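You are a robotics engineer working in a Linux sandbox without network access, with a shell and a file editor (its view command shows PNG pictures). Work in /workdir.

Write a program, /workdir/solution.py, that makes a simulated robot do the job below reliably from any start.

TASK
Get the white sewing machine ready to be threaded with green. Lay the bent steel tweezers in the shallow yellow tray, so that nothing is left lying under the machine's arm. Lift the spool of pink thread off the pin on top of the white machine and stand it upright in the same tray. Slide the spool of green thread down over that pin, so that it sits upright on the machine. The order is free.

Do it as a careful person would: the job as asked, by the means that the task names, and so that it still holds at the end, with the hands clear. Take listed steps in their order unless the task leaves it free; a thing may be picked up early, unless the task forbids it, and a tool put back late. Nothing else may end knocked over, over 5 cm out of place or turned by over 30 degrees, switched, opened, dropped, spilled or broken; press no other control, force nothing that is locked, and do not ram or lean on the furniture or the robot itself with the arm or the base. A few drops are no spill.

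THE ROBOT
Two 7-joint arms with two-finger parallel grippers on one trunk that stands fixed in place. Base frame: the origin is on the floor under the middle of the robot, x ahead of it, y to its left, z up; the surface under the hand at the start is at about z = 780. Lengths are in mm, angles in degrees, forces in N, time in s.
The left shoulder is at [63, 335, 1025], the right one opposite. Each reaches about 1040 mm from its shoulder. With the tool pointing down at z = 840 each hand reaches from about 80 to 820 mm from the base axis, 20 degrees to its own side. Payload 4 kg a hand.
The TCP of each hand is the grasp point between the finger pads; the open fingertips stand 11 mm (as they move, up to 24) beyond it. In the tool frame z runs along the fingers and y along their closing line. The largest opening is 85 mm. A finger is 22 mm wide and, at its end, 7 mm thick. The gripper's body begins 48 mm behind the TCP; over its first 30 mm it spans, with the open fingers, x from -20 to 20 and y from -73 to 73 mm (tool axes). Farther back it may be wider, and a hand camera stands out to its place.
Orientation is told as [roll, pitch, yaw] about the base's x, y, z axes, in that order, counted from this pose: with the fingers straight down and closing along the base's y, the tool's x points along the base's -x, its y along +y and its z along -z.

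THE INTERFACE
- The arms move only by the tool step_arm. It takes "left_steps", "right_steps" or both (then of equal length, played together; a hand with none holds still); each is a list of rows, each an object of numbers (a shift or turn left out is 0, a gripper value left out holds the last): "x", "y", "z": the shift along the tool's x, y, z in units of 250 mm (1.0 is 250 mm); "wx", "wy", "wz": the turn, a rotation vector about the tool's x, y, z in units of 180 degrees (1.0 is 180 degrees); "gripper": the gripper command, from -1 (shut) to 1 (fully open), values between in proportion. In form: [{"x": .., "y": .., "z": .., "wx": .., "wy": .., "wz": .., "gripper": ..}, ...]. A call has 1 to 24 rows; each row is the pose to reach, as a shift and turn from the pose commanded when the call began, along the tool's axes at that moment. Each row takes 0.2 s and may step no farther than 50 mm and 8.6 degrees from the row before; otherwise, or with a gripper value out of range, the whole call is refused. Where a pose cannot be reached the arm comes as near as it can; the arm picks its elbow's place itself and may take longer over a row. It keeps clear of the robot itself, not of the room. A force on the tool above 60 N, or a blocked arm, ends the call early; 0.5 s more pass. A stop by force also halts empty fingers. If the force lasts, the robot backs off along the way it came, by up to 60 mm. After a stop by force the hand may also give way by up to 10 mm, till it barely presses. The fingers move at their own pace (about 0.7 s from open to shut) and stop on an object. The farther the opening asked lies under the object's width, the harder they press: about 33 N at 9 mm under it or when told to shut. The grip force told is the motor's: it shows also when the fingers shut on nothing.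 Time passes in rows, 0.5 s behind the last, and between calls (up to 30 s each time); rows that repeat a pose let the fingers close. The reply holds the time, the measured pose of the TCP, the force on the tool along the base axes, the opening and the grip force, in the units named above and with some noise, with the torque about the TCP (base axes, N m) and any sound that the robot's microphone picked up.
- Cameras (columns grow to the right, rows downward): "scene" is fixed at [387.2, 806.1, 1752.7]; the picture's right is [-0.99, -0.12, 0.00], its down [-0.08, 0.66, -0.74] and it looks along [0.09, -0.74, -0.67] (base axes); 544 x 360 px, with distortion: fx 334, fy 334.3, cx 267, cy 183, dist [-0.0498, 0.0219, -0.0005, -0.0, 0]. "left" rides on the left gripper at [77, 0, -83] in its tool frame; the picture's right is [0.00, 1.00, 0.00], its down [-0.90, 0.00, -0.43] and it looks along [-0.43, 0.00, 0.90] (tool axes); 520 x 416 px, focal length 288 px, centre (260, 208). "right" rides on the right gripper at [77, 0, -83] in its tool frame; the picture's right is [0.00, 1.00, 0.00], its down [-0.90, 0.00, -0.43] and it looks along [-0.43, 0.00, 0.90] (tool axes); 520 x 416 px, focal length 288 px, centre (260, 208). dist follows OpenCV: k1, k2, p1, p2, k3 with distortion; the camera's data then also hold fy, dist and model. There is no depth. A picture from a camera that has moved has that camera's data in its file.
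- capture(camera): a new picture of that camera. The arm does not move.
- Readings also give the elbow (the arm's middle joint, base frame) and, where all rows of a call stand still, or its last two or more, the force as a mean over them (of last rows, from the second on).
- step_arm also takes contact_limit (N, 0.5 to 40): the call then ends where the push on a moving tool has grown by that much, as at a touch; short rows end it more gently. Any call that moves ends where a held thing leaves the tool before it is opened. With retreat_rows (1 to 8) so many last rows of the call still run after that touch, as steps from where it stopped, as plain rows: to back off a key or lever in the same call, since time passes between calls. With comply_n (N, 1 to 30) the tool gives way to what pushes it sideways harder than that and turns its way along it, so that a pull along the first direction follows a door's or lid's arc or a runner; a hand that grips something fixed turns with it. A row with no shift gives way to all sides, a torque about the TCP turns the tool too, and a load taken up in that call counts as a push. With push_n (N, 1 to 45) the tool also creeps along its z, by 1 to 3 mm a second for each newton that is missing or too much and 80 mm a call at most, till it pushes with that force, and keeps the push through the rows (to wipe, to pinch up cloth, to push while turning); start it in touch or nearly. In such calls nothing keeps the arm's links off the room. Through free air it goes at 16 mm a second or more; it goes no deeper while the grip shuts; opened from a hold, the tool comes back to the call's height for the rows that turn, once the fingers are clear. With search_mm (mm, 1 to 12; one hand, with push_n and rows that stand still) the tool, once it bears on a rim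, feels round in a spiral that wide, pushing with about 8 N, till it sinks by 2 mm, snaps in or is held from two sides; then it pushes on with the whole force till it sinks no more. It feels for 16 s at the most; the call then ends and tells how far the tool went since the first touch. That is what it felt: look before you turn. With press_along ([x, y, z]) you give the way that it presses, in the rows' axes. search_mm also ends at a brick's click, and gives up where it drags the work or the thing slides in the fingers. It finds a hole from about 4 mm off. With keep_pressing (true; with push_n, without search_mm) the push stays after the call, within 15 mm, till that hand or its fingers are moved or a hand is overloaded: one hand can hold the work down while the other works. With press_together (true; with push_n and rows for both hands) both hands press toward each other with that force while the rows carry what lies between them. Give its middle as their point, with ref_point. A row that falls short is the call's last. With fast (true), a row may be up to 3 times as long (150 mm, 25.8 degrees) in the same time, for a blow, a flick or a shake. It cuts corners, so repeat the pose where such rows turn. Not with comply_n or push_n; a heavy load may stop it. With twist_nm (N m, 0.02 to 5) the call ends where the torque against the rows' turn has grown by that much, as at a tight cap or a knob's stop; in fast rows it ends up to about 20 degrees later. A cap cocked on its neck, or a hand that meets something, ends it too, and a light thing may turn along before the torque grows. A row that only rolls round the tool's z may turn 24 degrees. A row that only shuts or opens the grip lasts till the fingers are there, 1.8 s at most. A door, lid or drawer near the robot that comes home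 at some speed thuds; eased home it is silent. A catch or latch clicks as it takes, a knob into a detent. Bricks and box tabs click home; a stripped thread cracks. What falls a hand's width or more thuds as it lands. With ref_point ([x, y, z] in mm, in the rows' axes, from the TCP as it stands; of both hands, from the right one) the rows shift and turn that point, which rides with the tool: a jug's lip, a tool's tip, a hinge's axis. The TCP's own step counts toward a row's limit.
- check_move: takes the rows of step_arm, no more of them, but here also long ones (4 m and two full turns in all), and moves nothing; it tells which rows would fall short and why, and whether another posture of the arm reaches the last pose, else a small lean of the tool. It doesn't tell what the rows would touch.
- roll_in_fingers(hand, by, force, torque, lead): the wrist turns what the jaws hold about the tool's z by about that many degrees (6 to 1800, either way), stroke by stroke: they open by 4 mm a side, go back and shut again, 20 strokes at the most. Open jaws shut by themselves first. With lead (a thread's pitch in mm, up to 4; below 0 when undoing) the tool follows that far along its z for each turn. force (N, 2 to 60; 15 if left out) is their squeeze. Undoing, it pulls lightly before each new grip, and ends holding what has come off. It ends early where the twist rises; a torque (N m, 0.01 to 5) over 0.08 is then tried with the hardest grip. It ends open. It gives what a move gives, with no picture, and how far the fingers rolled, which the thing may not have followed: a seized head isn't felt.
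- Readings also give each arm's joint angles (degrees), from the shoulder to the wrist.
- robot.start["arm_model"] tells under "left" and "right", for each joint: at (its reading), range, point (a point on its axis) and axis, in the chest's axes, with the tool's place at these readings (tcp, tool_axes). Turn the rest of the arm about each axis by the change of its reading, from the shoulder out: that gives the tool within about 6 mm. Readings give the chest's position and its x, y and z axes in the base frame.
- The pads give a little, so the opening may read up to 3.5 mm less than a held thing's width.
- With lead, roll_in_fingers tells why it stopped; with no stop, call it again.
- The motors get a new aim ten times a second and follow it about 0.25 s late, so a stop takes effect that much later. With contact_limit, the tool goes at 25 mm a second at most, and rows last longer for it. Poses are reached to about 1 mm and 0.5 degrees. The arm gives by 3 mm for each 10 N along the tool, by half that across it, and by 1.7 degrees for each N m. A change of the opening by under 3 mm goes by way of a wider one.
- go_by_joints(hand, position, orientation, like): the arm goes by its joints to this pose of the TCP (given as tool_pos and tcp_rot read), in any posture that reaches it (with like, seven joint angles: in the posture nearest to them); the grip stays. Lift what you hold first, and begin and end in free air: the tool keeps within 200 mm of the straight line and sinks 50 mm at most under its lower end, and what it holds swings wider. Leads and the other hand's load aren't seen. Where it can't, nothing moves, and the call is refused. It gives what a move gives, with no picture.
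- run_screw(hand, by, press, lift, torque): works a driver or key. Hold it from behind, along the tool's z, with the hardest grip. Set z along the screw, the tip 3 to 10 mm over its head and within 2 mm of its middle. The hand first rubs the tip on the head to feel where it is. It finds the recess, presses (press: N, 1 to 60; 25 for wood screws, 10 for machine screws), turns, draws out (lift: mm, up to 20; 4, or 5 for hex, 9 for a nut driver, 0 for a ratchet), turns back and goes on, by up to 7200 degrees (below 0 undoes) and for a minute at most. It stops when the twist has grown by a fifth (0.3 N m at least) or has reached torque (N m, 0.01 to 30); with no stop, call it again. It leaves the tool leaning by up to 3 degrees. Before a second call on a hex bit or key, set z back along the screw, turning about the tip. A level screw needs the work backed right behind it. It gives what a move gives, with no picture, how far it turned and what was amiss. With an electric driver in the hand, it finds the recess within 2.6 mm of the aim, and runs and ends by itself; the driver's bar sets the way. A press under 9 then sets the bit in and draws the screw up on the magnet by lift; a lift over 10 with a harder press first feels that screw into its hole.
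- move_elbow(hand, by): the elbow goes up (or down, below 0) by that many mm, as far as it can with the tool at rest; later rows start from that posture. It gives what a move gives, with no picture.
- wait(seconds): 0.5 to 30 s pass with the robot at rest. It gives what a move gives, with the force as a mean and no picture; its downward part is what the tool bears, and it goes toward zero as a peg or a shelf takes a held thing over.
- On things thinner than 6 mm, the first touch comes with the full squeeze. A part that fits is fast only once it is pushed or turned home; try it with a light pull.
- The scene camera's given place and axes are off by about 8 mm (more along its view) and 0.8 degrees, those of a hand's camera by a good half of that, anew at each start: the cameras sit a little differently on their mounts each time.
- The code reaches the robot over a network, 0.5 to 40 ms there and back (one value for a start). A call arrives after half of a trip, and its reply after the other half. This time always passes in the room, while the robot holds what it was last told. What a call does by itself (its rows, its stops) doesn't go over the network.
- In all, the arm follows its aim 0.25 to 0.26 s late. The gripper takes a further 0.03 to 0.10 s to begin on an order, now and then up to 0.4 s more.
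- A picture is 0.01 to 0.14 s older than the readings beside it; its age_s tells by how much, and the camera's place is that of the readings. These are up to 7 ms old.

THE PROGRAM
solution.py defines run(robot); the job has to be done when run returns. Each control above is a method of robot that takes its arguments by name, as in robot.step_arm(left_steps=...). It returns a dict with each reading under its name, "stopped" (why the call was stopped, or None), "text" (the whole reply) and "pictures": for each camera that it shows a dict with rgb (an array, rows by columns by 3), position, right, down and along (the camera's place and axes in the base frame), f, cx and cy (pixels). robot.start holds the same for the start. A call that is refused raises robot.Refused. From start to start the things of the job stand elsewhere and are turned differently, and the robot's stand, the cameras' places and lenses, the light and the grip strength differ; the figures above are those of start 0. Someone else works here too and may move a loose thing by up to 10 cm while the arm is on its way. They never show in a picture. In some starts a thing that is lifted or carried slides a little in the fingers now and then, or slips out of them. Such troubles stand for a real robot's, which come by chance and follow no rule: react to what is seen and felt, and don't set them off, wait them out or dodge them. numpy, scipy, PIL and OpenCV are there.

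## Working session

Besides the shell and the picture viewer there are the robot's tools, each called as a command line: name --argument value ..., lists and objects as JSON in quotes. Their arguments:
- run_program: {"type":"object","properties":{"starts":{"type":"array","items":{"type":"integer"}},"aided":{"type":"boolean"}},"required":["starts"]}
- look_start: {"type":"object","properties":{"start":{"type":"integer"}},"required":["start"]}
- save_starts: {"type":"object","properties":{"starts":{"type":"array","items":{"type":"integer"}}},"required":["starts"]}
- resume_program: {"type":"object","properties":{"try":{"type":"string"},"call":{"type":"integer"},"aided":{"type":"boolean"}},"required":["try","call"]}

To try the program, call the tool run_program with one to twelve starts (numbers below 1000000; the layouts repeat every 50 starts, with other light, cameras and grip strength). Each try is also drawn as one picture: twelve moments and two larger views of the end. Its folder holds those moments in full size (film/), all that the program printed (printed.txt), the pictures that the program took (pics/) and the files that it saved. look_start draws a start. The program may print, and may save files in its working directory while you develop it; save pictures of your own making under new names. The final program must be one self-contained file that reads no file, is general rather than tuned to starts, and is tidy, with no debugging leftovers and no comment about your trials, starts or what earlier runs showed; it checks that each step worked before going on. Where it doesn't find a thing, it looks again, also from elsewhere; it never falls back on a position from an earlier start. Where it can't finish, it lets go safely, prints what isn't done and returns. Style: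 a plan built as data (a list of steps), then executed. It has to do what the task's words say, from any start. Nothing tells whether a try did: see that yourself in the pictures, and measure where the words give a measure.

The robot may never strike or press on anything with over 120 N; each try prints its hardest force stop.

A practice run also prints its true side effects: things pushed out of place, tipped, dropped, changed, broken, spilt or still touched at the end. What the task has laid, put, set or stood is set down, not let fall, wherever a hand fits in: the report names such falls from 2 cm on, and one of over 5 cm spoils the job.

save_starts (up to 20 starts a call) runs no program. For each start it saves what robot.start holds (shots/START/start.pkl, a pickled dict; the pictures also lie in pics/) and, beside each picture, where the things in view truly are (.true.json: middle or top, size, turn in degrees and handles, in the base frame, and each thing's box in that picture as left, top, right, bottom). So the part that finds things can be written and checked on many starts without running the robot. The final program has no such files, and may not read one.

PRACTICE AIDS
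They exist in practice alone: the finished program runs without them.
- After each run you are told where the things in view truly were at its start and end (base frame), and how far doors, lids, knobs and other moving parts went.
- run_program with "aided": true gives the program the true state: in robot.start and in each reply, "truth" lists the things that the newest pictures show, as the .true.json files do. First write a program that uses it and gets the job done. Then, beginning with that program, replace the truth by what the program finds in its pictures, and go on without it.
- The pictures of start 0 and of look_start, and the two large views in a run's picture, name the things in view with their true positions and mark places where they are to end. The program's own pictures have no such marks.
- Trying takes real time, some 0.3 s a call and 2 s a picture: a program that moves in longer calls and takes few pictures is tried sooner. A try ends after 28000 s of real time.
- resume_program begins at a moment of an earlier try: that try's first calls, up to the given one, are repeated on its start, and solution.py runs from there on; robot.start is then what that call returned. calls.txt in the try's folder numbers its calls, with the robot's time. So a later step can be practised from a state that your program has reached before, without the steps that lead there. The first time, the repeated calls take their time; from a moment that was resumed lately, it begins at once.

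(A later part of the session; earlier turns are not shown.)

```bash
cd /workdir && cat dev/b_arm.py dev/c_see.py
```

```text
# ---------------------------------------------------------------- the arm

class Kinematics:
    """Forward and inverse kinematics of one arm, for many postures at once."""

    def __init__(self, start, side):
        model, chest = start["arm_model"][side], np.array(start["chest position"])
        self.at = np.array(model["at"])
        self.low, self.high = np.array(model["range"]).T
        self.axis = np.array(model["axis"]) / np.linalg.norm(model["axis"], axis=1, keepdims=True)
        self.point = np.array(model["point"]) + chest
        self.tcp = np.array(model["tcp"]) + chest
        self.tool = Rot.from_matrix(np.array(model["tool_axes"]).T).as_matrix()

    def forward(self, q):
        """TCP, tool axes, joint points and Jacobian (lengths in units of 300 mm)."""
        q = np.atleast_2d(q)
        rot, shift = np.tile(np.eye(3), (len(q), 1, 1)), np.zeros((len(q), 3))
        points, axes = [], []
        for j in range(7):
            points.append(rot @ self.point[j] + shift)
            axes.append(rot @ self.axis[j])
            angle, cross = np.radians(q[:, j] - self.at[j])[:, None, None], np.cross(np.eye(3), self.axis[j])
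            rot = rot @ (np.eye(3) + np.sin(angle) * cross + (1 - np.cos(angle)) * (cross @ cross))
            shift = points[-1] - rot @ self.point[j]
        tcp, points, axes = rot @ self.tcp + shift, np.stack(points, 1), np.stack(axes, 1)
        return tcp, rot @ self.tool, points, np.concatenate([np.cross(axes, tcp[:, None] - points) / 300, axes], 2)

    def solve(self, pos, rot, q, rounds):
        """Postures near q that reach the poses, and which of them do."""
        for _ in range(rounds):
            tcp, tool, _, jac = self.forward(q)
            error = np.hstack([(pos - tcp) / 300, Rot.from_matrix(rot @ tool.transpose(0, 2, 1)).as_rotvec()])
            normal = jac.transpose(0, 2, 1) @ jac + 2e-3 * np.eye(6)
            step = (jac @ np.linalg.solve(normal, error[..., None]))[..., 0]
            step /= np.maximum(1, np.abs(step).max(1, keepdims=True) / 0.4)
            q = np.clip(q + np.degrees(step), self.low + 1, self.high - 1)
        return q, np.linalg.norm(error, axis=1) < 0.005

    def link_points(self, q):
        """Points along the middle of the upper arm, the forearm and the wrist."""
        tcp, tool, points, _ = self.forward(q)
        chain = [points[:, 1], points[:, 3], points[:, 5], tcp - 190 * tool[:, :, 2]]
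        return np.stack([a + (b - a) * t for a, b in zip(chain, chain[1:]) for t in np.linspace(0.2, 1, 5)], 1)

    def strain(self, q):
        """A cost that grows near the joints' limits and near singular postures."""
        margin = np.minimum(q - self.low, self.high - q)
        weakest = np.linalg.svd(self.forward(q)[3], compute_uv=False)[:, -1]
        return (np.maximum(0, 1 - margin / 20) ** 2).sum(1) * 60 + np.maximum(0, 1 - weakest / 0.2) ** 2 * 30


class Arm:
    """One arm: planned moves by its joints, straight moves of the tool, and the fingers."""
    LINK_RADIUS = 52

    def __init__(self, robot, side, obstacles):
        self.robot, self.side, self.obstacles = robot, side, obstacles
        self.kinematics = Kinematics(robot.start, side)
        self.random = np.random.default_rng(0)
        self.reply = robot.start
        self.pos, self.rot = self.measured()    # the pose that is commanded
        self.load = []                          # points on what the hand holds, in the tool frame

    def reading(self, name):
        return np.array(self.reply[f"{self.side}_{name}"], float)

    def measured(self):
        return self.reading("tool_pos"), Rot.from_euler("xyz", self.reading("tcp_rot"), degrees=True).as_matrix() @ TOOL_AT_ZERO

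    @property
    def gap(self):
        return float(self.reading("finger_gap"))

    def step(self, rows, **options):
        self.reply = self.robot.step_arm(**{f"{self.side}_steps": rows}, **options)
        if self.reply["stopped"]:
            self.pos, self.rot = self.measured()
        return not self.reply["stopped"]

    def line(self, pos, rot=None, stride=25, **options):
        """Move the tool straight to a pose; False if it was stopped on the way."""
        rot = self.rot if rot is None else rot
        while True:
            shift = self.rot.T @ (pos - self.pos)
            turn = Rot.from_matrix(self.rot.T @ rot).as_rotvec(degrees=True)
            count = int(max(np.linalg.norm(shift) / stride, np.linalg.norm(turn) / 5)) + 1
            shares = np.arange(1, min(count, 24) + 1) / count
            rows = [dict(zip(("x", "y", "z", "wx", "wy", "wz"), (np.r_[shift / 250, turn / 180] * s).tolist()))
                    for s in shares]
            if not self.step(rows, **options):
                return False
            self.pos = self.pos + self.rot @ shift * shares[-1]
            self.rot = self.rot @ Rot.from_rotvec(turn * shares[-1], degrees=True).as_matrix()
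            if count <= 24:
                return True

    def rest(self):
        self.reply = self.robot.wait(seconds=0.5)

    def trim(self):
        """Take out what is left between the commanded and the measured pose."""
        wanted = self.pos, self.rot
        self.rest()
        self.pos, self.rot = self.measured()
        self.line(*wanted)

    def grip(self, gap):
        self.step([{"gripper": float(np.clip(gap / 42.5 - 1, -1, 1))}])

    def link_clearance(self, q):
        points = self.kinematics.link_points(q)
        tcp, tool, joints, _ = self.kinematics.forward(q)
        hand = tcp[:, None] - tool[:, None, :, 2] * np.array([0, 60, 120])[:, None]
        upper = np.concatenate([joints[:, 1:2], points[:, :4]], 1)
        own = np.linalg.norm(hand[:, :, None] - upper[:, None], axis=-1).min((1, 2)) - 160
        return np.minimum(own, clearance(self.obstacles(), points[:, 1:]).min(1) - self.LINK_RADIUS)

    def postures(self, options):
        """For options (cost, poses) the postures from which the poses can be passed in turn, cheapest first."""
        if not options:
            return []
        kin, now = self.kinematics, self.reading("joint angles")
        each = int(np.clip(1500 // len(options), 8, 60))
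        owner = np.repeat(np.arange(len(options)), each)
        easy = np.array([0, 45, 0, 95, 0, 0, 0])
        q = easy + self.random.normal(size=(len(owner), 7)) * [45, 20, 35, 25, 50, 40, 60]
        q[::each] = now
        cost, first = np.array([option[0] for option in options], float)[owner], None
        strain = np.zeros(len(owner))
        for k in range(len(options[0][1])):
            pos, rot = (np.array([option[1][k][i] for option in options])[owner] for i in (0, 1))
            before = q
            q, good = kin.solve(pos, rot, q, 20 if k else 45)
            first = first if k else q
            room = self.link_clearance(q)
            good &= (room > 15) & (np.minimum(q - kin.low, kin.high - q).min(1) > 4)
            if k:
                good &= np.abs(q - before).max(1) < 50
            strain = np.maximum(strain, kin.strain(q) + np.maximum(0, 70 - room) * 0.5)
            owner, q, first, cost, strain = (a[good] for a in (owner, q, first, cost, strain))
            if not len(owner):
                return []
        cost += strain + np.abs(first - now).max(1) * 0.1 + np.abs(first - easy) @ [0.03, 0.1, 0.08, 0, 0.06, 0, 0.06]
        return [(owner[i], first[i]) for i in np.argsort(cost)]

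    def room(self, q):
        """The least room round the arm, the hand and what it may hold, in each posture."""
        tcp, tool, _, _ = self.kinematics.forward(q)
        points = tcp[:, None] + np.vstack([hand_points(self.gap)[::2], *self.load]) @ tool.transpose(0, 2, 1)
        return np.minimum(self.link_clearance(q), clearance(self.obstacles(), points).min(1))

    def is_free(self, *postures):
        """Whether the way keeps 35 mm of room; near its two ends it may be as tight as they are."""
        legs = [np.linspace(a, b, int(np.abs(b - a).max() / 2) + 2) for a, b in zip(postures, postures[1:])]
        room = self.room(np.vstack(legs))
        steps = np.arange(len(room))
        needed = np.minimum(35, np.minimum(room[0] - 2 + steps, room[-1] - 2 + steps[::-1]))
        return bool((room >= needed).all())

    def route(self, goal):
        """Postures that lead to the goal with room to spare, or None."""
        now = self.reading("joint angles")
        if self.is_free(now, goal):
            return [goal]
        share = self.random.uniform(0, 1, (600, 1))
        vias = now + (goal - now) * share + self.random.normal(size=(600, 7)) * self.random.uniform(4, 30, (600, 1))
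        vias = np.clip(vias, self.kinematics.low + 5, self.kinematics.high - 5)
        vias = vias[self.room(vias) > 60]
        length = np.linalg.norm(vias - now, axis=1) + np.linalg.norm(vias - goal, axis=1)
        firsts, lasts = [], []
        for via in vias[np.argsort(length)]:
            outward, onward = self.is_free(now, via), self.is_free(via, goal)
            pairs = [[via, last] for last in lasts if outward] + [[first, via] for first in firsts if onward]
            for way in [[via]] * (outward and onward) + pairs[:6]:
                if self.is_free(now, *way, goal):
                    return [*way, goal]
            firsts += [via] * outward
            lasts += [via] * onward
        return None

    def swing(self, goal, pose=None):
        """Go straight in joint space, in pieces short enough for the robot to take them as they are."""
        now = self.reading("joint angles")
        tcp = self.kinematics.forward(np.linspace(now, goal, 21))[0]
        bulge = np.linalg.norm(tcp - np.linspace(tcp[0], tcp[-1], 21), axis=1).max()
        if bulge > 110 or tcp[:, 2].min() < min(tcp[0, 2], tcp[-1, 2]) - 30:
            return self.swing((now + goal) / 2) and self.swing(goal, pose)
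        pos, rot = pose or [a[0] for a in self.kinematics.forward(goal)[:2]]
        with warnings.catch_warnings():
            warnings.simplefilter("ignore")
            angles = Rot.from_matrix(rot @ TOOL_AT_ZERO).as_euler("xyz", degrees=True)
        try:
            self.reply = self.robot.go_by_joints(hand=self.side, position=pos.tolist(), orientation=angles.tolist(),
                                                 like=goal.tolist())
        except self.robot.Refused:
            return False
        self.pos, self.rot = self.measured() if self.reply["stopped"] else (pos, rot)
        return not self.reply["stopped"]

    def travel(self, options):
        """Go to the first pose of the best option (cost, poses, ...) that can be carried out, and return that option."""
        ranked = self.postures(options)
        for index, goal in [ranked[k * k] for k in range(12) if k * k < len(ranked)]:
            route, before = self.route(goal), self.reply
            if route and all(self.swing(via) for via in route[:-1]) and self.swing(goal, options[index][1][0]):
                return options[index]
            if self.reply is not before and self.reply["stopped"]:
                break
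        return None


# ---------------------------------------------------------------- pictures

Outline = namedtuple("Outline", "pixels normals tinted shown")


class View:
    """A picture of the hand camera. mount corrects the camera's place in the tool frame, and its roll."""
    GLARE = 0.45    # pixels by which what is bright spills over an edge

    def __init__(self, picture, gap, mount):
        self.rgb = picture["rgb"].astype(np.float32)
        self.white = cv2.GaussianBlur(self.rgb.min(axis=2), (0, 0), 0.6)
        red, green, blue = cv2.GaussianBlur(self.rgb, (0, 0), 0.8).transpose(2, 0, 1)
        self.plain = 200 - np.clip(np.maximum(5 * (green - np.maximum(red, blue)) + 30, 1.5 * (red - green) - 10), 0, 200)
        self.focal, self.centre = picture["f"], np.array([picture["cx"], picture["cy"]]) - 0.5
        self.gap = gap
        self.given_axes = np.column_stack([picture["right"], picture["down"], picture["along"]])
        tilt = heading(CAMERA_TILT)
        self.tool_rot = self.given_axes @ np.array([[0, 1, 0], [-tilt[0], 0, -tilt[1]], [-tilt[1], 0, tilt[0]]])
        self.tool_pos = np.array(picture["position"]) - self.tool_rot @ CAMERA_IN_TOOL
        self.set_mount(mount)
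        self.clear = np.ones(self.white.shape, np.float32)

    def set_mount(self, mount):
        self.position = self.from_tool(CAMERA_IN_TOOL + mount[:3])
        self.axes = self.given_axes @ about_z(mount[3])

    def from_tool(self, points):
        return self.tool_pos + np.asarray(points, float) @ self.tool_rot.T

    def project(self, points):
        local = (np.asarray(points, float) - self.position) @ self.axes
        return self.centre + self.focal * local[..., :2] / np.maximum(local[..., 2:], 1)

    def on_plane(self, pixels, z):
        """Where the rays through the pixels meet a level plane; far away for those that miss it."""
        flat = (np.asarray(pixels, float) - self.centre) / self.focal
        rays = np.concatenate([flat, np.ones_like(flat[..., :1])], -1) @ self.axes.T
        length = (z - self.position[2]) / rays[..., 2:]
        return self.position + rays * np.where(length > 0, length, 1e5)

    def sample(self, image, pixels):
        return cv2.remap(image, pixels.astype(np.float32), None, cv2.INTER_LINEAR, borderValue=0)

    def hide(self, points):
        """Leave out the part of the picture that these points enclose."""
        hull = cv2.convexHull(np.round(self.project(points)).astype(np.int32))
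        cv2.fillConvexPoly(self.clear, hull, 0)

    def hide_hand(self):
        half, tip = self.gap / 2, fingertip_reach(self.gap)
        for side in (1, -1):
            pad = block((-11, 11), (half - 0.5, half + 7.5), (tip + 0.5, tip - 38), n=2)
            pad += block((-8, 8), (half, half + 16), (tip - 4, tip - 38), n=2)
            links = block((-14, 14), (half + 6, half + 40), (tip - 38, tip - 50), n=2)
            links += block((-20, 20), (half + 4, half + 20), (tip - 38, tip - 50), n=2) + block((-20, 20), (5, 80), (-72, -80), n=2)
            for part in (pad, links):
                self.hide(self.from_tool(np.array(part) * [1, side, 1]))
        self.hide(self.from_tool(block((-32, 32), (-40, 40), (-66, -80), n=2)))

    def trace(self, points, tangents, darker, tinted=False, shown=True):
        """Points on edges as pixels, each with the edge's normal toward its darker or, if tinted, more coloured side."""
        pixels = self.project(points)
        along = unit(self.project(points + 0.1 * tangents) - pixels + 1e-9)
        normals = along[:, ::-1] * [1, -1]
        toward = np.sum((self.project(points + 0.1 * darker) - pixels) * normals, axis=1, keepdims=True)
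        return Outline(pixels, normals * np.where(toward < 0, -1, 1), tinted, shown)

    def edges(self, outline, reach):
        """How far along each normal the nearest fall in brightness lies, whether there is one, and whether it is in view."""
        offsets = np.arange(-reach - 1, reach + 1.1, 0.5)
        places = outline.pixels[:, None] + offsets[:, None] * outline.normals[:, None]
        profile = np.where(np.reshape(outline.tinted, (-1, 1)), self.sample(self.plain, places), self.sample(self.white, places))
        fall = (profile[:, :-2] - profile[:, 2:]) / (profile.mean(axis=1, keepdims=True) + 40)
        best = 1 + np.argmax((fall * np.exp(-0.5 * (offsets[1:-1] / reach) ** 2))[:, 1:-1], axis=1)
        before, peak, after = (fall[np.arange(len(fall)), best + k] for k in (-1, 0, 1))
        between = np.clip((after - before) / np.maximum(2 * (2 * peak - before - after), 1e-6), -1, 1)
        seen = outline.shown & (self.sample(self.clear, places[:, len(offsets) // 2 + np.array([-2, 2])]).min(axis=1) > 0.99)
        return offsets[best + 1] + between / 2 - self.GLARE, seen & (peak > 0.04), seen


def support(view, outline, values, reach):
    """The share of an outline's visible points that lie on an edge, and how many are visible."""
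    offset, found, seen = view.edges(outline(values), reach)
    return float(np.sum(found * np.exp(-2 * (offset / reach) ** 2)) / max(seen.sum(), 1)), float(seen.mean())


def fit_outline(view, outline, guesses, spread, reach=4, least_seen=0.5):
    """Move the most promising guesses, within spread, till the outline lies on edges; the best (support, values)."""
    def rated(values, reach):
        share, seen = support(view, outline, values, reach)
        return share * min(1, seen / least_seen), values

    def refined(guess):
        free = np.diag(spread)[:, np.array(spread) > 0]
        moved = np.zeros(free.shape[1])
        for span in (reach, reach, 3, 2, 2, 2):
            now = outline(guess + free @ moved)
            offset, found, _ = view.edges(now, span)
            nudged = [outline(guess + free @ moved + step * 0.01) for step in free.T]
            slopes = np.column_stack([np.sum((other.pixels - now.pixels) * now.normals, 1) * 100 for other in nudged])
            weights = found / (1 + (2.5 * offset / span) ** 2)
            moved += np.linalg.solve((slopes.T * weights) @ slopes + np.eye(len(moved)),
                                     (slopes.T * weights) @ offset - moved)
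        return rated(guess + free @ moved, 2)

    ranked = sorted((rated(np.array(guess, float), reach) for guess in guesses), key=lambda item: -item[0])
    return max((refined(guess) for _, guess in ranked[:4]), key=lambda item: item[0], default=(0, None))


def segment(start, end, darker, count):
    """A straight edge as rows of point, tangent and direction to its darker side."""
    start, end = np.array(start, float), np.array(end, float)
    return np.hstack([np.linspace(start, end, count), np.tile(np.r_[unit(end - start), darker], (count, 1))])


def finger_outline(view, mount):
    half, tip = view.gap / 2, fingertip_reach(view.gap)
    edges = np.vstack([segment((-11, half, tip - 7), (-11, half, tip - 35), (1, 1, 0), 14),
                       segment((-5, half - 0.2, tip), (5, half - 0.2, tip), (0, 1, -1), 8),
                       segment((10, half + 1.5, tip - 1.5), (10, half + 5.5, tip - 1.5), (0, 0, -1), 8),
                       segment((11, half + 6.6, tip - 3), (11, half + 6.6, tip - 7), (0, -1, 0), 5),
                       segment((-11, half + 1, tip - 37.3), (-11, half + 5, tip - 37.3), (0, 0, 1), 6)])
    edges = np.vstack([edges, edges * ([1, -1, 1] * 3)])
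    moved = copy.copy(view)
    moved.set_mount(mount)
    return moved.trace(view.from_tool(edges[:, :3]), edges[:, 3:6] @ view.tool_rot.T, edges[:, 6:] @ view.tool_rot.T)


def spool_outline(view, middle, axis):
    """The hole and the rim of the end that faces the camera, and the border of the thread."""
    sight = view.position - middle
    axis = unit(axis) * (1 if sight @ axis >= 0 else -1)
    near = unit(sight - axis * (sight @ axis))
    side = np.cross(axis, near)

    def arc(height, radius, first, last, count, darker):
        angles = np.radians(np.linspace(first, last, count))[:, None]
        out = near * np.cos(angles) + side * np.sin(angles)
        return np.hstack([middle + axis * height + out * radius, np.cross(axis, out), out * darker[0] + axis * darker[1]])

    top, rim, thread = SPOOL_HEIGHT / 2, SPOOL_RADIUS - 0.3, SPOOL_RADIUS - 1
    grazing = heading(np.degrees(np.arccos(min(1, thread / (sight @ near + 1e-6)))))
    end = np.vstack([arc(top, 3.5, 0, 330, 12, (-1, 0)), arc(top, rim, 110, 250, 10, (1, 0)),
                     arc(top - 1.2, rim, -60, 60, 14, (1, -1))])
    body = [arc(2.7 - top, thread, -60, 60, 14, (0, 1))]
    for out in (near * grazing[0] + side * grazing[1] * sign for sign in (1, -1)):
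        body.append(segment(middle + out * thread + axis * (5 - top), middle + out * thread + axis * 4, -out, 7))
    edges = np.vstack([end, *body])
    on_body, points = np.arange(len(edges)) >= len(end), edges[:, :3] - middle
    past_end = points + (sight - points) * ((top - points @ axis) / ((sight - points) @ axis + 1e-6))[:, None]
    shown = ~on_body | (np.linalg.norm(past_end - axis * top, axis=1) > rim + 0.5)
    return view.trace(edges[:, :3], edges[:, 3:6], edges[:, 6:], on_body, shown)


def tray_outline(view, x, y, yaw):
    """The tray's silhouette: the foot of the walls that face the camera, and the rim of the others."""
    middle, edges = np.array([x, y, 0]), []
    for k in range(4):
        out, along = heading(yaw + 90 * k), heading(yaw + 90 * k + 90)
        wall = middle + out * TRAY_OUTER[k % 2]
        wall += UP * TABLE if (view.position - wall) @ out > 0 else UP * TRAY_RIM - out * 0.8
        half = along * (TRAY_OUTER[1 - k % 2] - 4)
        edges.append(segment(wall - half, wall + half, -out, 20))
    edges = np.vstack(edges)
    return view.trace(edges[:, :3], edges[:, 3:6], edges[:, 6:])
```

```bash
cd /workdir && cat dev/d_find.py; cat dev/x_log.py; cat tv9.py; cat mk.sh tr.sh
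```

```text
# ---------------------------------------------------------------- finding things

class Thing(namedtuple("Thing", "middle axis")):
    """Where a thing is, and the way its long axis points."""

    @property
    def yaw(self):
        return yaw_of(self.axis)

    def moved(self, shift, rot):
        return type(self)(shift + rot @ self.middle, rot @ self.axis)

    def relative_to(self, shift, rot):
        return self.moved(-rot.T @ shift, rot.T)

    def along(self, *distances):
        return self.middle + np.array(distances)[:, None] * self.axis

    def boxes(self):
        return placed_boxes(self.shape, self.middle, self.yaw)


class Spool(Thing):
    """Its axis points to its top, the end with the label."""

    @property
    def upright(self):
        return self.axis[2] > 0.9

    @property
    def lying(self):
        return abs(self.axis[2]) < 0.7

    @property
    def shape(self):
        half = np.roll([SPOOL_HEIGHT / 2, SPOOL_RADIUS, SPOOL_RADIUS], 0 if self.lying else 2)
        return [(-half, half, 5)]

    def points(self):
        return np.vstack([self.along(-22, 0, 22) + side for side in block((-12, 12), (-14, 14), (-12, 12), n=2)])


class Tweezers(Thing):
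    shape = [([-TWEEZERS_LENGTH / 2, -4, -4], [TWEEZERS_LENGTH / 2, 4, 7], 2)]

    def points(self):
        return self.along(*np.linspace(-TWEEZERS_LENGTH / 2, TWEEZERS_LENGTH / 2, 17))


class Tray(Thing):
    """Its middle is that of its floor."""
    shape = [([61, -45, -20], [65, 45, 16], 0), ([-65, -45, -20], [-61, 45, 16], 0),
             ([-65, 41, -20], [65, 45, 16], 0), ([-65, -45, -20], [65, -41, 16], 0)]

    def inside(self, points):
        """How far inside the walls each point lies."""
        return (TRAY_INNER - np.abs((points - self.middle) @ about_z(self.yaw))[..., :2]).min(axis=-1)

    def diagonals(self):
        return [self.yaw + turn for turn in (33, -33, 147, -147)]


def colour_mask(view, colour, paleness=0.7):
    red, green, blue = cv2.GaussianBlur(view.rgb, (0, 0), 0.8).transpose(2, 0, 1)
    if colour == "pink":
        mask = (red > 1.6 * green + 8) & (blue > 0.75 * green) & (blue < red)
    elif colour == "green":
        mask = (green > 1.04 * red + 1) & (green > 1.15 * blue + 1) & (2 * green > 1.17 * (red + blue)) & (red < 130)
    else:
        mask = (blue < paleness * green) & (red > 0.92 * green) & (red < 1.45 * green) & (green > 30)
    return (mask & (view.clear > 0)).astype(np.uint8)


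def blobs(mask, least):
    """The pixels of each patch of a mask."""
    count, labels, stats, _ = cv2.connectedComponentsWithStats(mask)
    return [np.argwhere(labels == k)[:, ::-1] for k in range(1, count) if stats[k, cv2.CC_STAT_AREA] >= least]


def find_mount(view):
    """How the camera sits on the hand, from the outline of the fingertips."""
    guesses = [(x, y, z, 0) for x in range(-9, 10, 3) for y in range(-10, 11, 2) for z in (-5, 0, 5)]
    share, mount = fit_outline(view, lambda values: finger_outline(view, values), guesses, [5, 5, 5, 0.5])
    return mount if share > 0.5 else None


def find_facing(view, pin):
    """How the machine is turned, from where the bobbin's red spot lies round its pin."""
    yaws, sizes = np.arange(-45, 45, 0.3), np.arange(0.94, 1.06, 0.005)
    points = at_height(pin, BED) + np.array([[about_z(yaw) @ BOBBIN_MARK * size for yaw in yaws] for size in sizes])
    red, green, _ = cv2.GaussianBlur(view.rgb, (0, 0), 0.8).transpose(2, 0, 1)
    redness = view.sample(view.clear * (red - green) / (red + green + 40), view.project(points))
    spots = (cv2.GaussianBlur(redness, (0, 0), 1.5) - cv2.GaussianBlur(redness, (0, 0), 6)).max(axis=0)
    return float(yaws[spots.argmax()]) if spots.max() > 0.04 else None


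def thread_share(view, mask, spool):
    """How much of the thread that faces the camera has the colour."""
    sight = view.position - spool.middle
    axis = spool.axis * np.sign(sight @ spool.axis)
    near = unit(sight - axis * (sight @ axis))
    points = [spool.middle + 13 * (near * np.cos(a) + np.cross(axis, near) * np.sin(a)) + axis * height
              for a in np.linspace(-0.6, 0.6, 7) for height in np.linspace(-12, 4, 7)]
    return float(view.sample(mask.astype(np.float32), view.project(points)[None]).mean())


def top_first(view, spool):
    """The spool with its axis toward the end that has the label, as far as that shows; the other end is plain."""
    axis = spool.axis * np.sign((view.position - spool.middle) @ spool.axis)
    one = unit(np.cross(axis, view.position - spool.middle))
    rays = np.array([one * x + np.cross(axis, one) * y for x, y, _ in map(heading, range(0, 360, 20))])
    pixels = view.project(spool.middle + axis * SPOOL_HEIGHT / 2 + np.arange(8)[:, None, None] * rays)
    end = view.sample(view.white, pixels) * view.sample(view.clear, pixels)
    return spool._replace(axis=-axis if end.min() > 0.78 * np.median(end) else axis)


def find_spools(view, colour, levels, rests):
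    """Spools of a colour that stand or lie on one of the levels, best first; rests(point, level) says where they can."""
    mask, found = colour_mask(view, colour), []
    for pixels, level in itertools.product(blobs(mask, 8), levels):
        places = [view.on_plane(pixels.mean(axis=0), level + height) for height in (14, 0, 7, 21)]
        pixel = np.linalg.norm(places[0] - view.position) / view.focal
        if not rests(places[0], level) or not 50 < len(pixels) * pixel ** 2 < 2600:
            continue
        standing = [np.r_[place[:2], level + SPOOL_HEIGHT / 2, UP] for place in places]
        lying = [np.r_[places[0] + heading(yaw) * shift, heading(yaw)] for yaw in range(0, 180, 15) for shift in (-4, 0, 4)]
        fits = [fit_outline(view, lambda v: spool_outline(view, v[:3], v[3:]), guesses, spread, reach=4 + 2 // pixel)
                for guesses, spread in ((standing, [10, 10, 0.3, 0, 0, 0]), (lying, [10, 10, 0.5, 0.3, 0.3, 0]))]
        share, values = max(fits, key=lambda fit: fit[0])
        spool = Spool(values[:3], unit(values[3:]))
        if share > 0.5 and thread_share(view, mask, spool) > 0.5:
            found.append((share, spool if level == PIN_FOOT else top_first(view, spool)))
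    return [spool for _, spool in sorted(found, key=lambda item: -item[0])]


def find_held_spool(view):
    """The spool between the fingers, in the tool frame. Where no thread shows, it points at the camera."""
    def spool(values):
        end, axis = values[:3], unit(values[3:] if len(values) > 3 else CAMERA_IN_TOOL - values)
        return Spool(end - axis * SPOOL_HEIGHT / 2, axis)

    def outline(values):
        return spool_outline(view, *spool(values).moved(view.tool_pos, view.tool_rot))

    def thread(values):
        whole = outline(values)
        return whole._replace(shown=whole.shown & whole.tinted)

    ends = [(x, 0, z) for x in range(-14, 21, 2) for z in range(-14, 23, 4)]
    share, end = fit_outline(view, outline, ends, [6, 1, 6], reach=5)
    if share < 0.4:
        return None
    guesses = [np.r_[end, aim(0, dip)[2]] for dip in range(-10, 80, 4)]
    _, slanted = fit_outline(view, outline, guesses, [6, 1, 6, 0.2, 0.01, 0.2], reach=6, least_seen=1)
    return spool(slanted if support(view, thread, slanted, 2)[0] > 0.12 else end)


def find_tray(view, last, rests):
    """The tray, also where only a corner of it shows at the place where it was last seen."""
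    def outline(values):
        return tray_outline(view, *values)

    def yellow_share(values):
        floor = at_height(values, TRAY_FLOOR) + np.array(block((-58, 58), (-38, 38), (0, 0), n=7)) @ about_z(values[2]).T
        pixels = view.project(floor)[None]
        return view.sample(yellow, pixels).sum() / max(view.sample(view.clear, pixels).sum(), 1)

    def has_walls(values):
        middle, shade = at_height(values, TRAY_FLOOR), []
        for k in range(4):
            out, along = heading(values[2] + 90 * k), heading(values[2] + 90 * k + 90)
            foot = middle + out * TRAY_INNER[k % 2] + along * np.linspace(-30, 30, 9)[:, None]
            wall, floor = view.project(foot + UP * 9)[None], view.project(foot - out * 15)[None]
            seen = view.sample(view.clear, wall) * view.sample(view.clear, floor) > 0.99
            if unit(view.position - foot[4]) @ out < -0.25 and seen.sum() > 2:
                ratio = view.sample(view.rgb, wall)[..., 1] / (view.sample(view.rgb, floor)[..., 1] + 1)
                shade.append(np.percentile(ratio[seen], 30))
        return min(shade, default=1) < 0.8

    yellow, fits = colour_mask(view, "yellow", 0.82).astype(np.float32), []
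    for paleness in (0.6, 0.7, 0.78):
        for pixels in blobs(cv2.morphologyEx(colour_mask(view, "yellow", paleness), cv2.MORPH_CLOSE, np.ones((5, 5))), 150):
            middle, size, yaw = cv2.minAreaRect(view.on_plane(pixels, TABLE + 9)[:, :2].astype(np.float32))
            if 50 < min(size) < 125 and 90 < max(size) < 170 and rests(at_height(middle, TABLE), TABLE):
                guesses = [(middle[0] + x, middle[1] + y, yaw + turn + 90 * k) for k in (0, 1) for turn in (0, -6, 6)
                           for x in (0, -7, 7) for y in (0, -7, 7)]
                fits.append(fit_outline(view, outline, guesses, [10, 10, 8], least_seen=0.6))
    fits = [fit for fit in fits if yellow_share(fit[1]) > 0.5 and has_walls(fit[1])]
    if last:
        guesses = [(last.middle[0] + x, last.middle[1] + y, last.yaw) for x in (0, -5, 5) for y in (0, -5, 5)]
        fit = fit_outline(view, outline, guesses, [6, 6, 3], reach=5, least_seen=0.25)
        fits += [fit] if yellow_share(fit[1]) > 0.1 else []
    share, values = max(fits, key=lambda fit: fit[0], default=(0, None))
    return Tray(at_height(values, TRAY_FLOOR), heading(values[2])) if share > 0.58 else None


def surface_marks(view, points, possible, boxes):
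    """Seen from straight above: how much each point of a level grid stands out from the ground, and which are in view."""
    pixels = view.project(points)
    flat = view.sample(view.rgb, pixels)
    ground = cv2.medianBlur(flat.astype(np.uint8), 25).astype(np.float32)
    darker = (ground - flat) / (ground.mean(axis=2, keepdims=True) + 30)
    seen = possible & (view.sample(view.clear, pixels) > 0.99) & (ground.max(axis=2) > 45)
    seen[seen] = ~hidden(boxes, view.position, points[seen]) & ~hidden(boxes, view.position, points[seen] - 3.5 * UP)
    if points[0, 0, 2] > BED:
        contrast = darker.max(axis=2).clip(0)
    else:
        tint, ground_tint = (np.ptp(image, axis=2) / (image.max(axis=2) + 30) for image in (flat, ground))
        contrast = np.abs(darker).max(axis=2) * (tint < ground_tint + 0.1)
    seen = cv2.erode(seen.astype(np.float32), np.ones((5, 5)))
    contrast = cv2.morphologyEx(contrast * seen, cv2.MORPH_CLOSE, np.ones((7, 7)))     # glints leave holes
    return contrast ** 2 / (contrast ** 2 + 0.1 ** 2), seen


def fit_ends(view, tweezers, boxes):
    """Slide the tweezers along their line to where the picture shows edges that run with it."""
    steps = np.arange(-TWEEZERS_LENGTH / 2 - 40, TWEEZERS_LENGTH / 2 + 40.1, 0.5)
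    points = tweezers.along(*steps) + np.arange(-9, 9.1, 0.5)[:, None, None] * np.cross(UP, tweezers.axis)
    pixels = view.project(points)
    strip = cv2.GaussianBlur(np.log(view.sample(view.rgb, pixels) + 30), (0, 0), sigmaX=2.5, sigmaY=1)
    across, along = (np.abs(slope).max(axis=2) for slope in np.gradient(strip, axis=(0, 1)))
    edges = (across - 1.5 * along).clip(0).max(axis=0)
    seen = (view.sample(view.clear, pixels) * ~hidden(boxes, view.position, points)).min(axis=0) > 0.99
    typical = np.percentile(edges * seen, 90) * 0.15 + 0.003
    fits = np.correlate((edges / (edges + typical) - 0.5) * seen, np.ones(int(2 * TWEEZERS_LENGTH) + 1), "valid")
    return Tweezers(tweezers.along(np.flatnonzero(fits > fits.max() - 1.5).mean() / 2 - 40)[0], tweezers.axis)


def find_tweezers(view, around, reach, rests, boxes):
    """The strip of the tweezers' size that stands out most from the level surface round a point, and how clearly."""
    steps = np.arange(-reach, reach + 1.0)
    points = around + np.stack(np.meshgrid(steps, steps, [4.0]), -1)[:, :, 0]
    possible = rests(points, around[2])
    layers = np.dstack([*surface_marks(view, points, possible, boxes), possible]).astype(np.float32)
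    half, best = int(TWEEZERS_LENGTH / 2), (0, None)
    for yaw in np.arange(0, 180, 1.5):
        mark, seen, can = cv2.split(cv2.warpAffine(layers, cv2.getRotationMatrix2D((reach, reach), yaw, 1), possible.shape))
        band = cv2.blur(mark, (1, 9))
        ridge = band - np.maximum(np.roll(band, 13, 0), np.roll(band, -13, 0))
        quarter = cv2.blur(np.minimum(ridge, 0.6), (half // 2 + 1, 3))
        before, *parts, after = (np.roll(quarter, shift * half // 4, 1) for shift in (-6, -3, -1, 1, 3, 6))
        score = np.mean(parts, axis=0) + 0.5 * np.minimum(*parts[1:3]) + 0.2 * cv2.blur(ridge, (2 * half + 1, 1))
        score -= 0.5 * np.maximum(before, after).clip(0)
        score *= (cv2.blur(seen, (2 * half + 1, 9)) > 0.6) & (cv2.blur(can, (2 * half + 1, 1)) > 0.9)
        row, column = np.unravel_index(score.argmax(), score.shape)
        if score[row, column] > best[0]:
            best = float(score[row, column]), Tweezers(around + about_z(yaw) @ [column - reach, row - reach, 4], heading(yaw))
    return best


# ---- dev logging
import pickle,time,os,traceback
np.set_printoptions(precision=1,suppress=True,linewidth=200)
LOG=[]; NOTE=[]
def note(*a):
    NOTE.append(' '.join(str(x) for x in a)); open('trace.txt','a').write(NOTE[-1]+'\n')
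def _wrap(cls,name,show=lambda r:''):
    f=getattr(cls,name)
    def g(self,*a,**k):
        t=time.process_time(); arm=self if isinstance(self,Arm) else self.arm
        args=[x if isinstance(x,(str,int)) else np.round(x) for x in a if isinstance(x,(str,int,float,np.ndarray)) and np.ndim(x)<2][:4]
        try: r=f(self,*a,**k)
        except Failure as e: note('%6.1f'%arm.reply['clock'],name,*args,'FAIL',e); raise
        note('%6.1f'%arm.reply['clock'],name,*args,'->',show(r),'cpu %.1f'%(time.process_time()-t)); return r
    setattr(cls,name,g)
def _pose(p): return '%s yaw %d dip %d'%(np.round(p[0]),yaw_of(np.cross(UP,p[1][:,1])),np.degrees(np.arctan2(-p[1][2,2],p[1][2,0])))
_wrap(Arm,'travel',lambda r:r and 'cost %.0f '%r[0]+_pose(r[1][0]))
_wrap(Job,'approach',lambda r:_pose(r[1][-1])); _wrap(Job,'lower',lambda r:'%.1f'%r); _wrap(Job,'seated',str); _wrap(Job,'release')
_wrap(Survey,'locate',lambda r:'%s %s'%r)
_step=Arm.step
def step(self,rows,**k):
    r=_step(self,rows,**k)
    if not r or 'push_n' in k: note('   stop',str(self.reply['stopped'])[:90],self.reading('tool_pos'),self.reading('ft_force'),'gap',self.gap)
    return r
Arm.step=step
_shut=Job.shut_on
def shut_on(self,*a): _shut(self,*a); note('   shut',a[0],'gap',self.arm.gap,self.hold.middle,np.round(self.hold.axis*100))
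Job.shut_on=shut_on
class Tap:
    def __init__(s,robot): s.r=robot; s.last=None; s.n=0
    def __getattr__(s,k):
        v=getattr(s.r,k)
        if k in('step_arm','go_by_joints','wait','capture'):
            def g(**a):
                try: r=v(**a)
                except s.r.Refused as e: note('   REFUSED',k,np.round(a.get('position',0)),np.round(a.get('like',0)),str(e)[:200]); raise
                s.n+=1
                if k=='go_by_joints': open('joints.txt','a').write('%d %.1f %s %s\n'%(s.n,r['clock'],np.round(a['like']),np.round(r[a['hand']+'_joint angles'])))
                if k=='capture': s.last=r
                if k=='go_by_joints' and r['stopped']: note('   STOP joints',r['stopped'])
                return r
            return g
        return v
TRUE={'tray':'empty parts tray','tweezers':'bent tweezers','pink spool':'thread spool','green spool':'thread spool'}
def _err(job,name,th):
    T=[o for o in job.robot.last.get('truth',[]) if o['name']==TRUE[name]]
    if not T: return '%s%s/%d'%(name[:2],np.round(th.middle),th.yaw)+('' if name not in SPOOLS or th.upright else 'LY' if th.lying else 'INV')
    o=min(T,key=lambda o:np.linalg.norm(th.middle-(o.get('centre') or o['top']))); d=th.middle-(o.get('centre') or o['top'])
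    a='%d/%d'%(np.degrees(np.arccos(np.clip(th.axis[2],-1,1))),o['tilt'])+(' y%d'%th.yaw if th.lying else '') if name in SPOOLS else '%d'%wrapped(th.yaw-o['yaw'],180)
    return '%s err%s %s'%(name[:2],np.round(d),a)
_picture=Survey.picture
def picture(self):
    v=_picture(self); r=self.robot.last
    LOG.append(dict(tag='%d'%len(LOG),pic=r['pictures']['right'],truth=r.get('truth',[]),pose=self.arm.measured(),gap=self.arm.gap,mount=np.median(self.mounts or [np.zeros(4)],axis=0),pin=self.pin,facing=self.facing,held=self.held,things={k:tuple(t) for k,t in self.things.items()}))
    note('   pic',len(LOG)-1,'call',self.robot.n,'gap %.1f'%v.gap,'hold %s %s'%(self.hold.middle,_err(self,self.held,self.hold.moved(*self.arm.measured()))) if self.held else '')
    return v
Survey.picture=picture
CL=[0]; _ft=find_tweezers
def find_tweezers(*a):
    r=_ft(*a); CL[0]=r[0]; return r
_look=Survey.look
def look(self,near=None):
    t=time.process_time(); s=_look(self,near); LOG[-1]['near']=near
    note('   saw',' | '.join(_err(self,n,self.things[n]) for n in sorted(s)),'' if near is None else 'clarity %.2f'%CL[0],'cpu %.1f'%(time.process_time()-t)); return s
Survey.look=look
_run=run
def run(robot):
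    try: _run(Tap(robot))
    except Exception: traceback.print_exc(); note(traceback.format_exc())
    pickle.dump(LOG,open('log.pkl','wb'))
"""held spool diagnostics on logs"""
from vd import *
import sys
def cases():
    for c in pickle.load(open('heldcases.pkl','rb')):
        yield dict(c,held='green spool' if c['tag'] in('greenheld','prepin','overpin','down') else 'pink spool'),c['o']
    for e in entries(sys.argv[1]):
        T=[o for o in e['truth'] if o['name']=='thread spool']
        if e['held'] in SPOOLS and T: yield e,min(T,key=lambda o:np.linalg.norm(o['centre']-e['pose'][0]))
for e,o in cases():
    v=View(e['pic'],e['gap'],e['mount']); colour=SPOOLS[e['held']]
    def spool(end,axis): return Spool(end-unit(axis)*SPOOL_HEIGHT/2,unit(axis))
    def outline(end,axis): return spool_outline(v,*spool(end,axis).moved(v.tool_pos,v.tool_rot))
    ends=[(x,0,z) for x in range(-14,21,2) for z in range(-14,23,4)]
    s0,end=fit_outline(v,lambda end:outline(end,CAMERA_IN_TOOL-end),ends,[6,1,6],reach=5)
    guesses=[np.r_[end,aim(0,dip)[2]] for dip in range(-10,80,4)]
    s1,val=fit_outline(v,lambda v:outline(v[:3],v[3:]),guesses,[6,1,6,.2,.01,.2],reach=6,least_seen=1)
    sl=spool(val[:3],val[3:]); ts=thread_share(v,colour_mask(v,colour),sl.moved(v.tool_pos,v.tool_rot))
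    off,found,seen=v.edges(outline(val[:3],val[3:]),2); w=found*np.exp(-2*(off/2)**2)
    cam=spool(end,CAMERA_IN_TOOL-end)
    def rep(h):
        w=h.moved(v.tool_pos,v.tool_rot); return '%4.1f(%4.1f) d%3.1f'%(np.degrees(np.arctan2(-h.axis[2],h.axis[0])),np.degrees(np.arccos(min(1,w.axis[2]))),np.linalg.norm(w.middle-o['centre']))
    d=[np.linalg.norm(h.moved(v.tool_pos,v.tool_rot).middle-o['centre']) for h in (sl,cam)]
    if s1<.63 or d[0]>2.5: print(e['run'][1:],e['tag'],colour[0],np.round(val[[0,2]],1),'%.2f %.2f ts %.2f'%(s0,s1,ts),'foot %.1f sides %.1f'%(w[36:50].sum(),w[50:].sum()),'sl',rep(sl),'cam',rep(cam),'true',o['tilt'])
#!/bin/bash
cd /workdir; cat dev/a_head.py dev/b_arm.py dev/c_see.py dev/d_find.py dev/e_job.py "$@" > solution.py; python3 -c "import solution"
#!/bin/bash
# compact trace: tr.sh run [from [to]] (robot seconds)
python3 - "$@" <<'P'
import sys,re
run=sys.argv[1]; a=float(sys.argv[2]) if len(sys.argv)>2 else 0; b=float(sys.argv[3]) if len(sys.argv)>3 else 1e9
t=0; out=[]
for l in open('/workdir/runs/%s/trace.txt'%run):
    l=l.rstrip()
    m=re.match(r' *(\d+\.\d) (\w+)',l)
    if m: t=float(m[1])
    if not a<=t<=b: continue
    l=re.sub(r'cpu [\d.]+|stopped in row|\(right hand\): the force on the tool changed by as much as was asked; the|\(right hand\):|; the commanded pose.*?(?=\[|$)|cost -?\d+|call \d+|gap 8\d\.\d|->','',l)
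    l=re.sub(r'(\d)\.(?=[ \]])',r'\1',l); l=re.sub(r'-0(?=[ \]])','0',l); l=re.sub(r' +',' ',l).replace('[ ','[').replace(' ]',']').strip()
    if m and m[2]=='locate' and 'FAIL' not in l: continue
    if m and m[2] in('travel','approach'): out.append('\n' if m[2]=='travel' else ' ')
    out.append(l+'; ')
print(''.join(out))
P
```

```bash
cd /workdir && cat vd.py | head -60; sed -i 's/    if s1<.63 or d\[0\]>2.5: print/    if s1<.63 or d[0]>2.5 or np.degrees(np.arctan2(-sl.axis[2],sl.axis[0]))>40: print/' tv9.py; python3 tv9.py '02[247]_*' 2>&1 | tail -60
```

```text
"""dev helpers for vision"""
import pickle,glob,numpy as np,cv2
from PIL import Image
from lg import loadlog
exec(''.join(open('dev/'+f).read() for f in('a_head.py','b_arm.py','c_see.py','d_find.py','e_job.py')))
cv2.setNumThreads(1)
np.set_printoptions(precision=2,suppress=True,linewidth=170)
RUNS=['019_start%d'%n for n in(3,0,4,8,9,13)]
def draw(view,outs,box=None,s=2,mask=False):
    im=view.rgb.astype(np.uint8)
    if mask: im=(im*(.55+.45*view.clear[...,None])+(1-view.clear[...,None])*[0,0,90]).astype(np.uint8)
    x,y,w,h=box or (0,0,520,416)
    im=cv2.copyMakeBorder(im,300,300,300,300,0)[y+300:y+h+300,x+300:x+w+300]
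    im=cv2.resize(im,None,fx=s,fy=s,interpolation=cv2.INTER_CUBIC)
    for o in outs:
        for p in (o[0] if isinstance(o,tuple) else o): cv2.circle(im,(int((p[0]-x+.5)*s),int((p[1]-y+.5)*s)),1,(0,255,255),-1)
    return im
def grid(ims,cols,f='pics/z.png'):
    h=max(i.shape[0] for i in ims); w=max(i.shape[1] for i in ims)
    ims=[cv2.copyMakeBorder(i,0,h-i.shape[0],0,w-i.shape[1],0) for i in ims]
    while len(ims)%cols: ims.append(ims[0]*0)
    Image.fromarray(np.vstack([np.hstack(ims[r:r+cols]) for r in range(0,len(ims),cols)])).save(f)
KIND={'tray':Tray,'tweezers':Tweezers,'pink spool':Spool,'green spool':Spool}
def replay(e):
    """a Survey in the state of a log entry, whose picture() is that entry's"""
    s=Survey.__new__(Survey); s.fixtures=placed_boxes(FIXTURES); s.facing=e['facing']; s.held=e['held']; s.hold=None
    if e['pin'] is not None: s.set_machine(e['pin'])
    s.things={k:KIND[k](*t) for k,t in e['things'].items()}
    v=View(e['pic'],e['gap'],e['mount']); v.hide_hand(); s.picture=lambda:v
    return s,v
def old_entries():
    for c in pickle.load(open('twcases.pkl','rb')):
        if c['tag'] in('pretw','twout'): yield dict(run=c['run'],tag=c['tag'],pic=c['pic'],gap=c['gap'],mount=c['mount'],pin=c['pin'],facing=0,held=None,things={},near=c['around'],truth=[c['tw']] if c['tw'] else [])
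def entries(pattern):
    for f in sorted(glob.glob('runs/%s/log.pkl'%pattern)):
        for e in pickle.load(open(f,'rb')): e['run']=f.split('/')[1]; yield e
19_start4 pinbare p [-7.2  9.7] 0.62 0.38 ts 0.00 foot 0.0 sides 0.0 sl 29.7( 0.0) d6.2 cam 47.5(17.5) d7.7 true 16
19_start4 pretray2 p [-7.2  9.7] 0.74 0.38 ts 0.00 foot 0.0 sides 0.0 sl 48.5(16.3) d5.4 cam 47.7(15.5) d4.8 true 14
19_start4 overtray2 p [-3.7  5. ] 0.86 0.52 ts 0.00 foot 0.0 sides 0.0 sl 44.9(14.9) d1.6 cam 47.5(17.5) d1.7 true 16
22_start13 35 g [23.9  5.6] 0.45 0.54 ts 0.86 foot 9.6 sides 0.2 sl 24.6( 5.3) d1.6 cam 58.8(28.9) d13.8 true 4
22_start13 39 g [16.5 -1.7] 0.54 0.71 ts 0.00 foot 7.5 sides 5.0 sl 20.3( 5.2) d4.8 cam 52.6(27.2) d10.7 true 0
22_start8 16 p [ 3.5 -6.2] 0.82 0.62 ts 0.00 foot 8.7 sides 0.0 sl 36.6( 5.9) d0.6 cam 46.1(15.4) d4.0 true 6
22_start8 17 p [ 3.6 -6.4] 0.68 0.49 ts 0.00 foot 6.8 sides 0.0 sl 37.1( 9.2) d0.3 cam 46.2( 0.0) d3.7 true 9
22_start8 29 g [23.7  3.7] 0.36 0.56 ts 0.90 foot 12.6 sides 1.5 sl 30.3( 0.6) d1.9 cam 58.1(28.0) d18.0 true 180
22_start8 30 g [-2.5 13. ] 0.47 0.50 ts 0.00 foot 13.7 sides 5.0 sl 25.4( 4.7) d28.9 cam 50.3(20.2) d33.1 true 180
24_start2 23 g [12.7 -2.8] 0.78 0.73 ts 0.00 foot 11.2 sides 2.9 sl 23.8( 5.8) d4.2 cam 51.0(21.5) d7.7 true 1
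24_start7 15 p [ 5.4 -4.6] 0.79 0.58 ts 0.00 foot 5.8 sides 0.0 sl 38.0( 6.6) d1.3 cam 47.4(16.0) d3.2 true 7
24_start7 16 p [ 5.3 -4.6] 0.76 0.57 ts 0.00 foot 5.8 sides 0.0 sl 38.1( 9.3) d0.8 cam 47.4( 0.3) d3.0 true 9
24_start7 22 g [11. -3.] 0.74 0.61 ts 0.00 foot 5.9 sides 0.0 sl 33.0( 3.3) d0.2 cam 50.3(20.6) d6.7 true 2
24_start7 26 g [10.9 -2.9] 0.73 0.62 ts 0.00 foot 6.9 sides 0.0 sl 33.2( 1.3) d0.8 cam 50.3(18.3) d6.5 true 0
27_start16 12 p [10.6 -5.9] 0.84 0.54 ts 0.00 foot 1.6 sides 0.0 sl 35.1( 1.6) d2.9 cam 49.0(15.5) d2.5 true 4
27_start16 18 g [14. -3.] 0.66 0.71 ts 0.32 foot 9.3 sides 1.9 sl 27.0( 2.8) d3.2 cam 51.2(21.4) d6.3 true 0
27_start16 19 g [13.9 -2.9] 0.66 0.77 ts 0.00 foot 11.9 sides 4.2 sl 28.2( 1.4) d2.6 cam 51.3(24.5) d6.5 true 3
27_start16 20 g [13.8 -2.8] 0.63 0.86 ts 0.00 foot 13.6 sides 9.1 sl 28.1( 0.7) d3.0 cam 51.2(23.7) d6.4 true 2
27_start17 16 g [-11.    5.8] 0.72 0.56 ts 0.00 foot 10.4 sides 0.0 sl 32.2( 2.3) d4.8 cam 45.3(15.3) d10.5 true 2
27_start17 17 g [-9.6  4.6] 0.77 0.49 ts 0.03 foot 10.5 sides 0.0 sl 32.2( 0.4) d3.1 cam 45.4(13.4) d11.1 true 0
27_start17 18 g [-7.6  2.7] 0.66 0.57 ts 0.00 foot 9.8 sides 0.0 sl 33.0( 0.9) d0.7 cam 45.3(13.1) d8.5 true 1
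27_start22 13 p [ 8.  -9.2] 0.78 0.46 ts 0.00 foot 0.0 sides 1.0 sl 67.7(28.9) d8.7 cam 47.3( 8.5) d4.6 true 7
27_start22 14 p [ 6.5 -7.1] 0.77 0.47 ts 0.00 foot 3.8 sides 0.0 sl 60.3(12.9) d6.7 cam 47.3( 0.4) d5.3 true 2
27_start22 15 p [  7.6 -10.7] 0.75 0.43 ts 0.00 foot 0.0 sides 0.0 sl 69.2( 8.8) d7.8 cam 46.7(13.7) d4.9 true 11
27_start22 16 p [ 6. -8.] 0.75 0.45 ts 0.00 foot 2.3 sides 0.0 sl 58.0(11.4) d5.0 cam 46.7( 0.3) d4.2 true 3
27_start22 17 p [ 4.5 -6.3] 0.72 0.41 ts 0.00 foot 0.0 sides 0.0 sl 47.0(10.8) d5.0 cam 46.7(11.2) d5.3 true 8
27_start22 18 p [ 6.8 -9.4] 0.75 0.40 ts 0.00 foot 0.0 sides 0.0 sl 65.5(18.7) d5.5 cam 46.7( 0.2) d5.1 true 3
```

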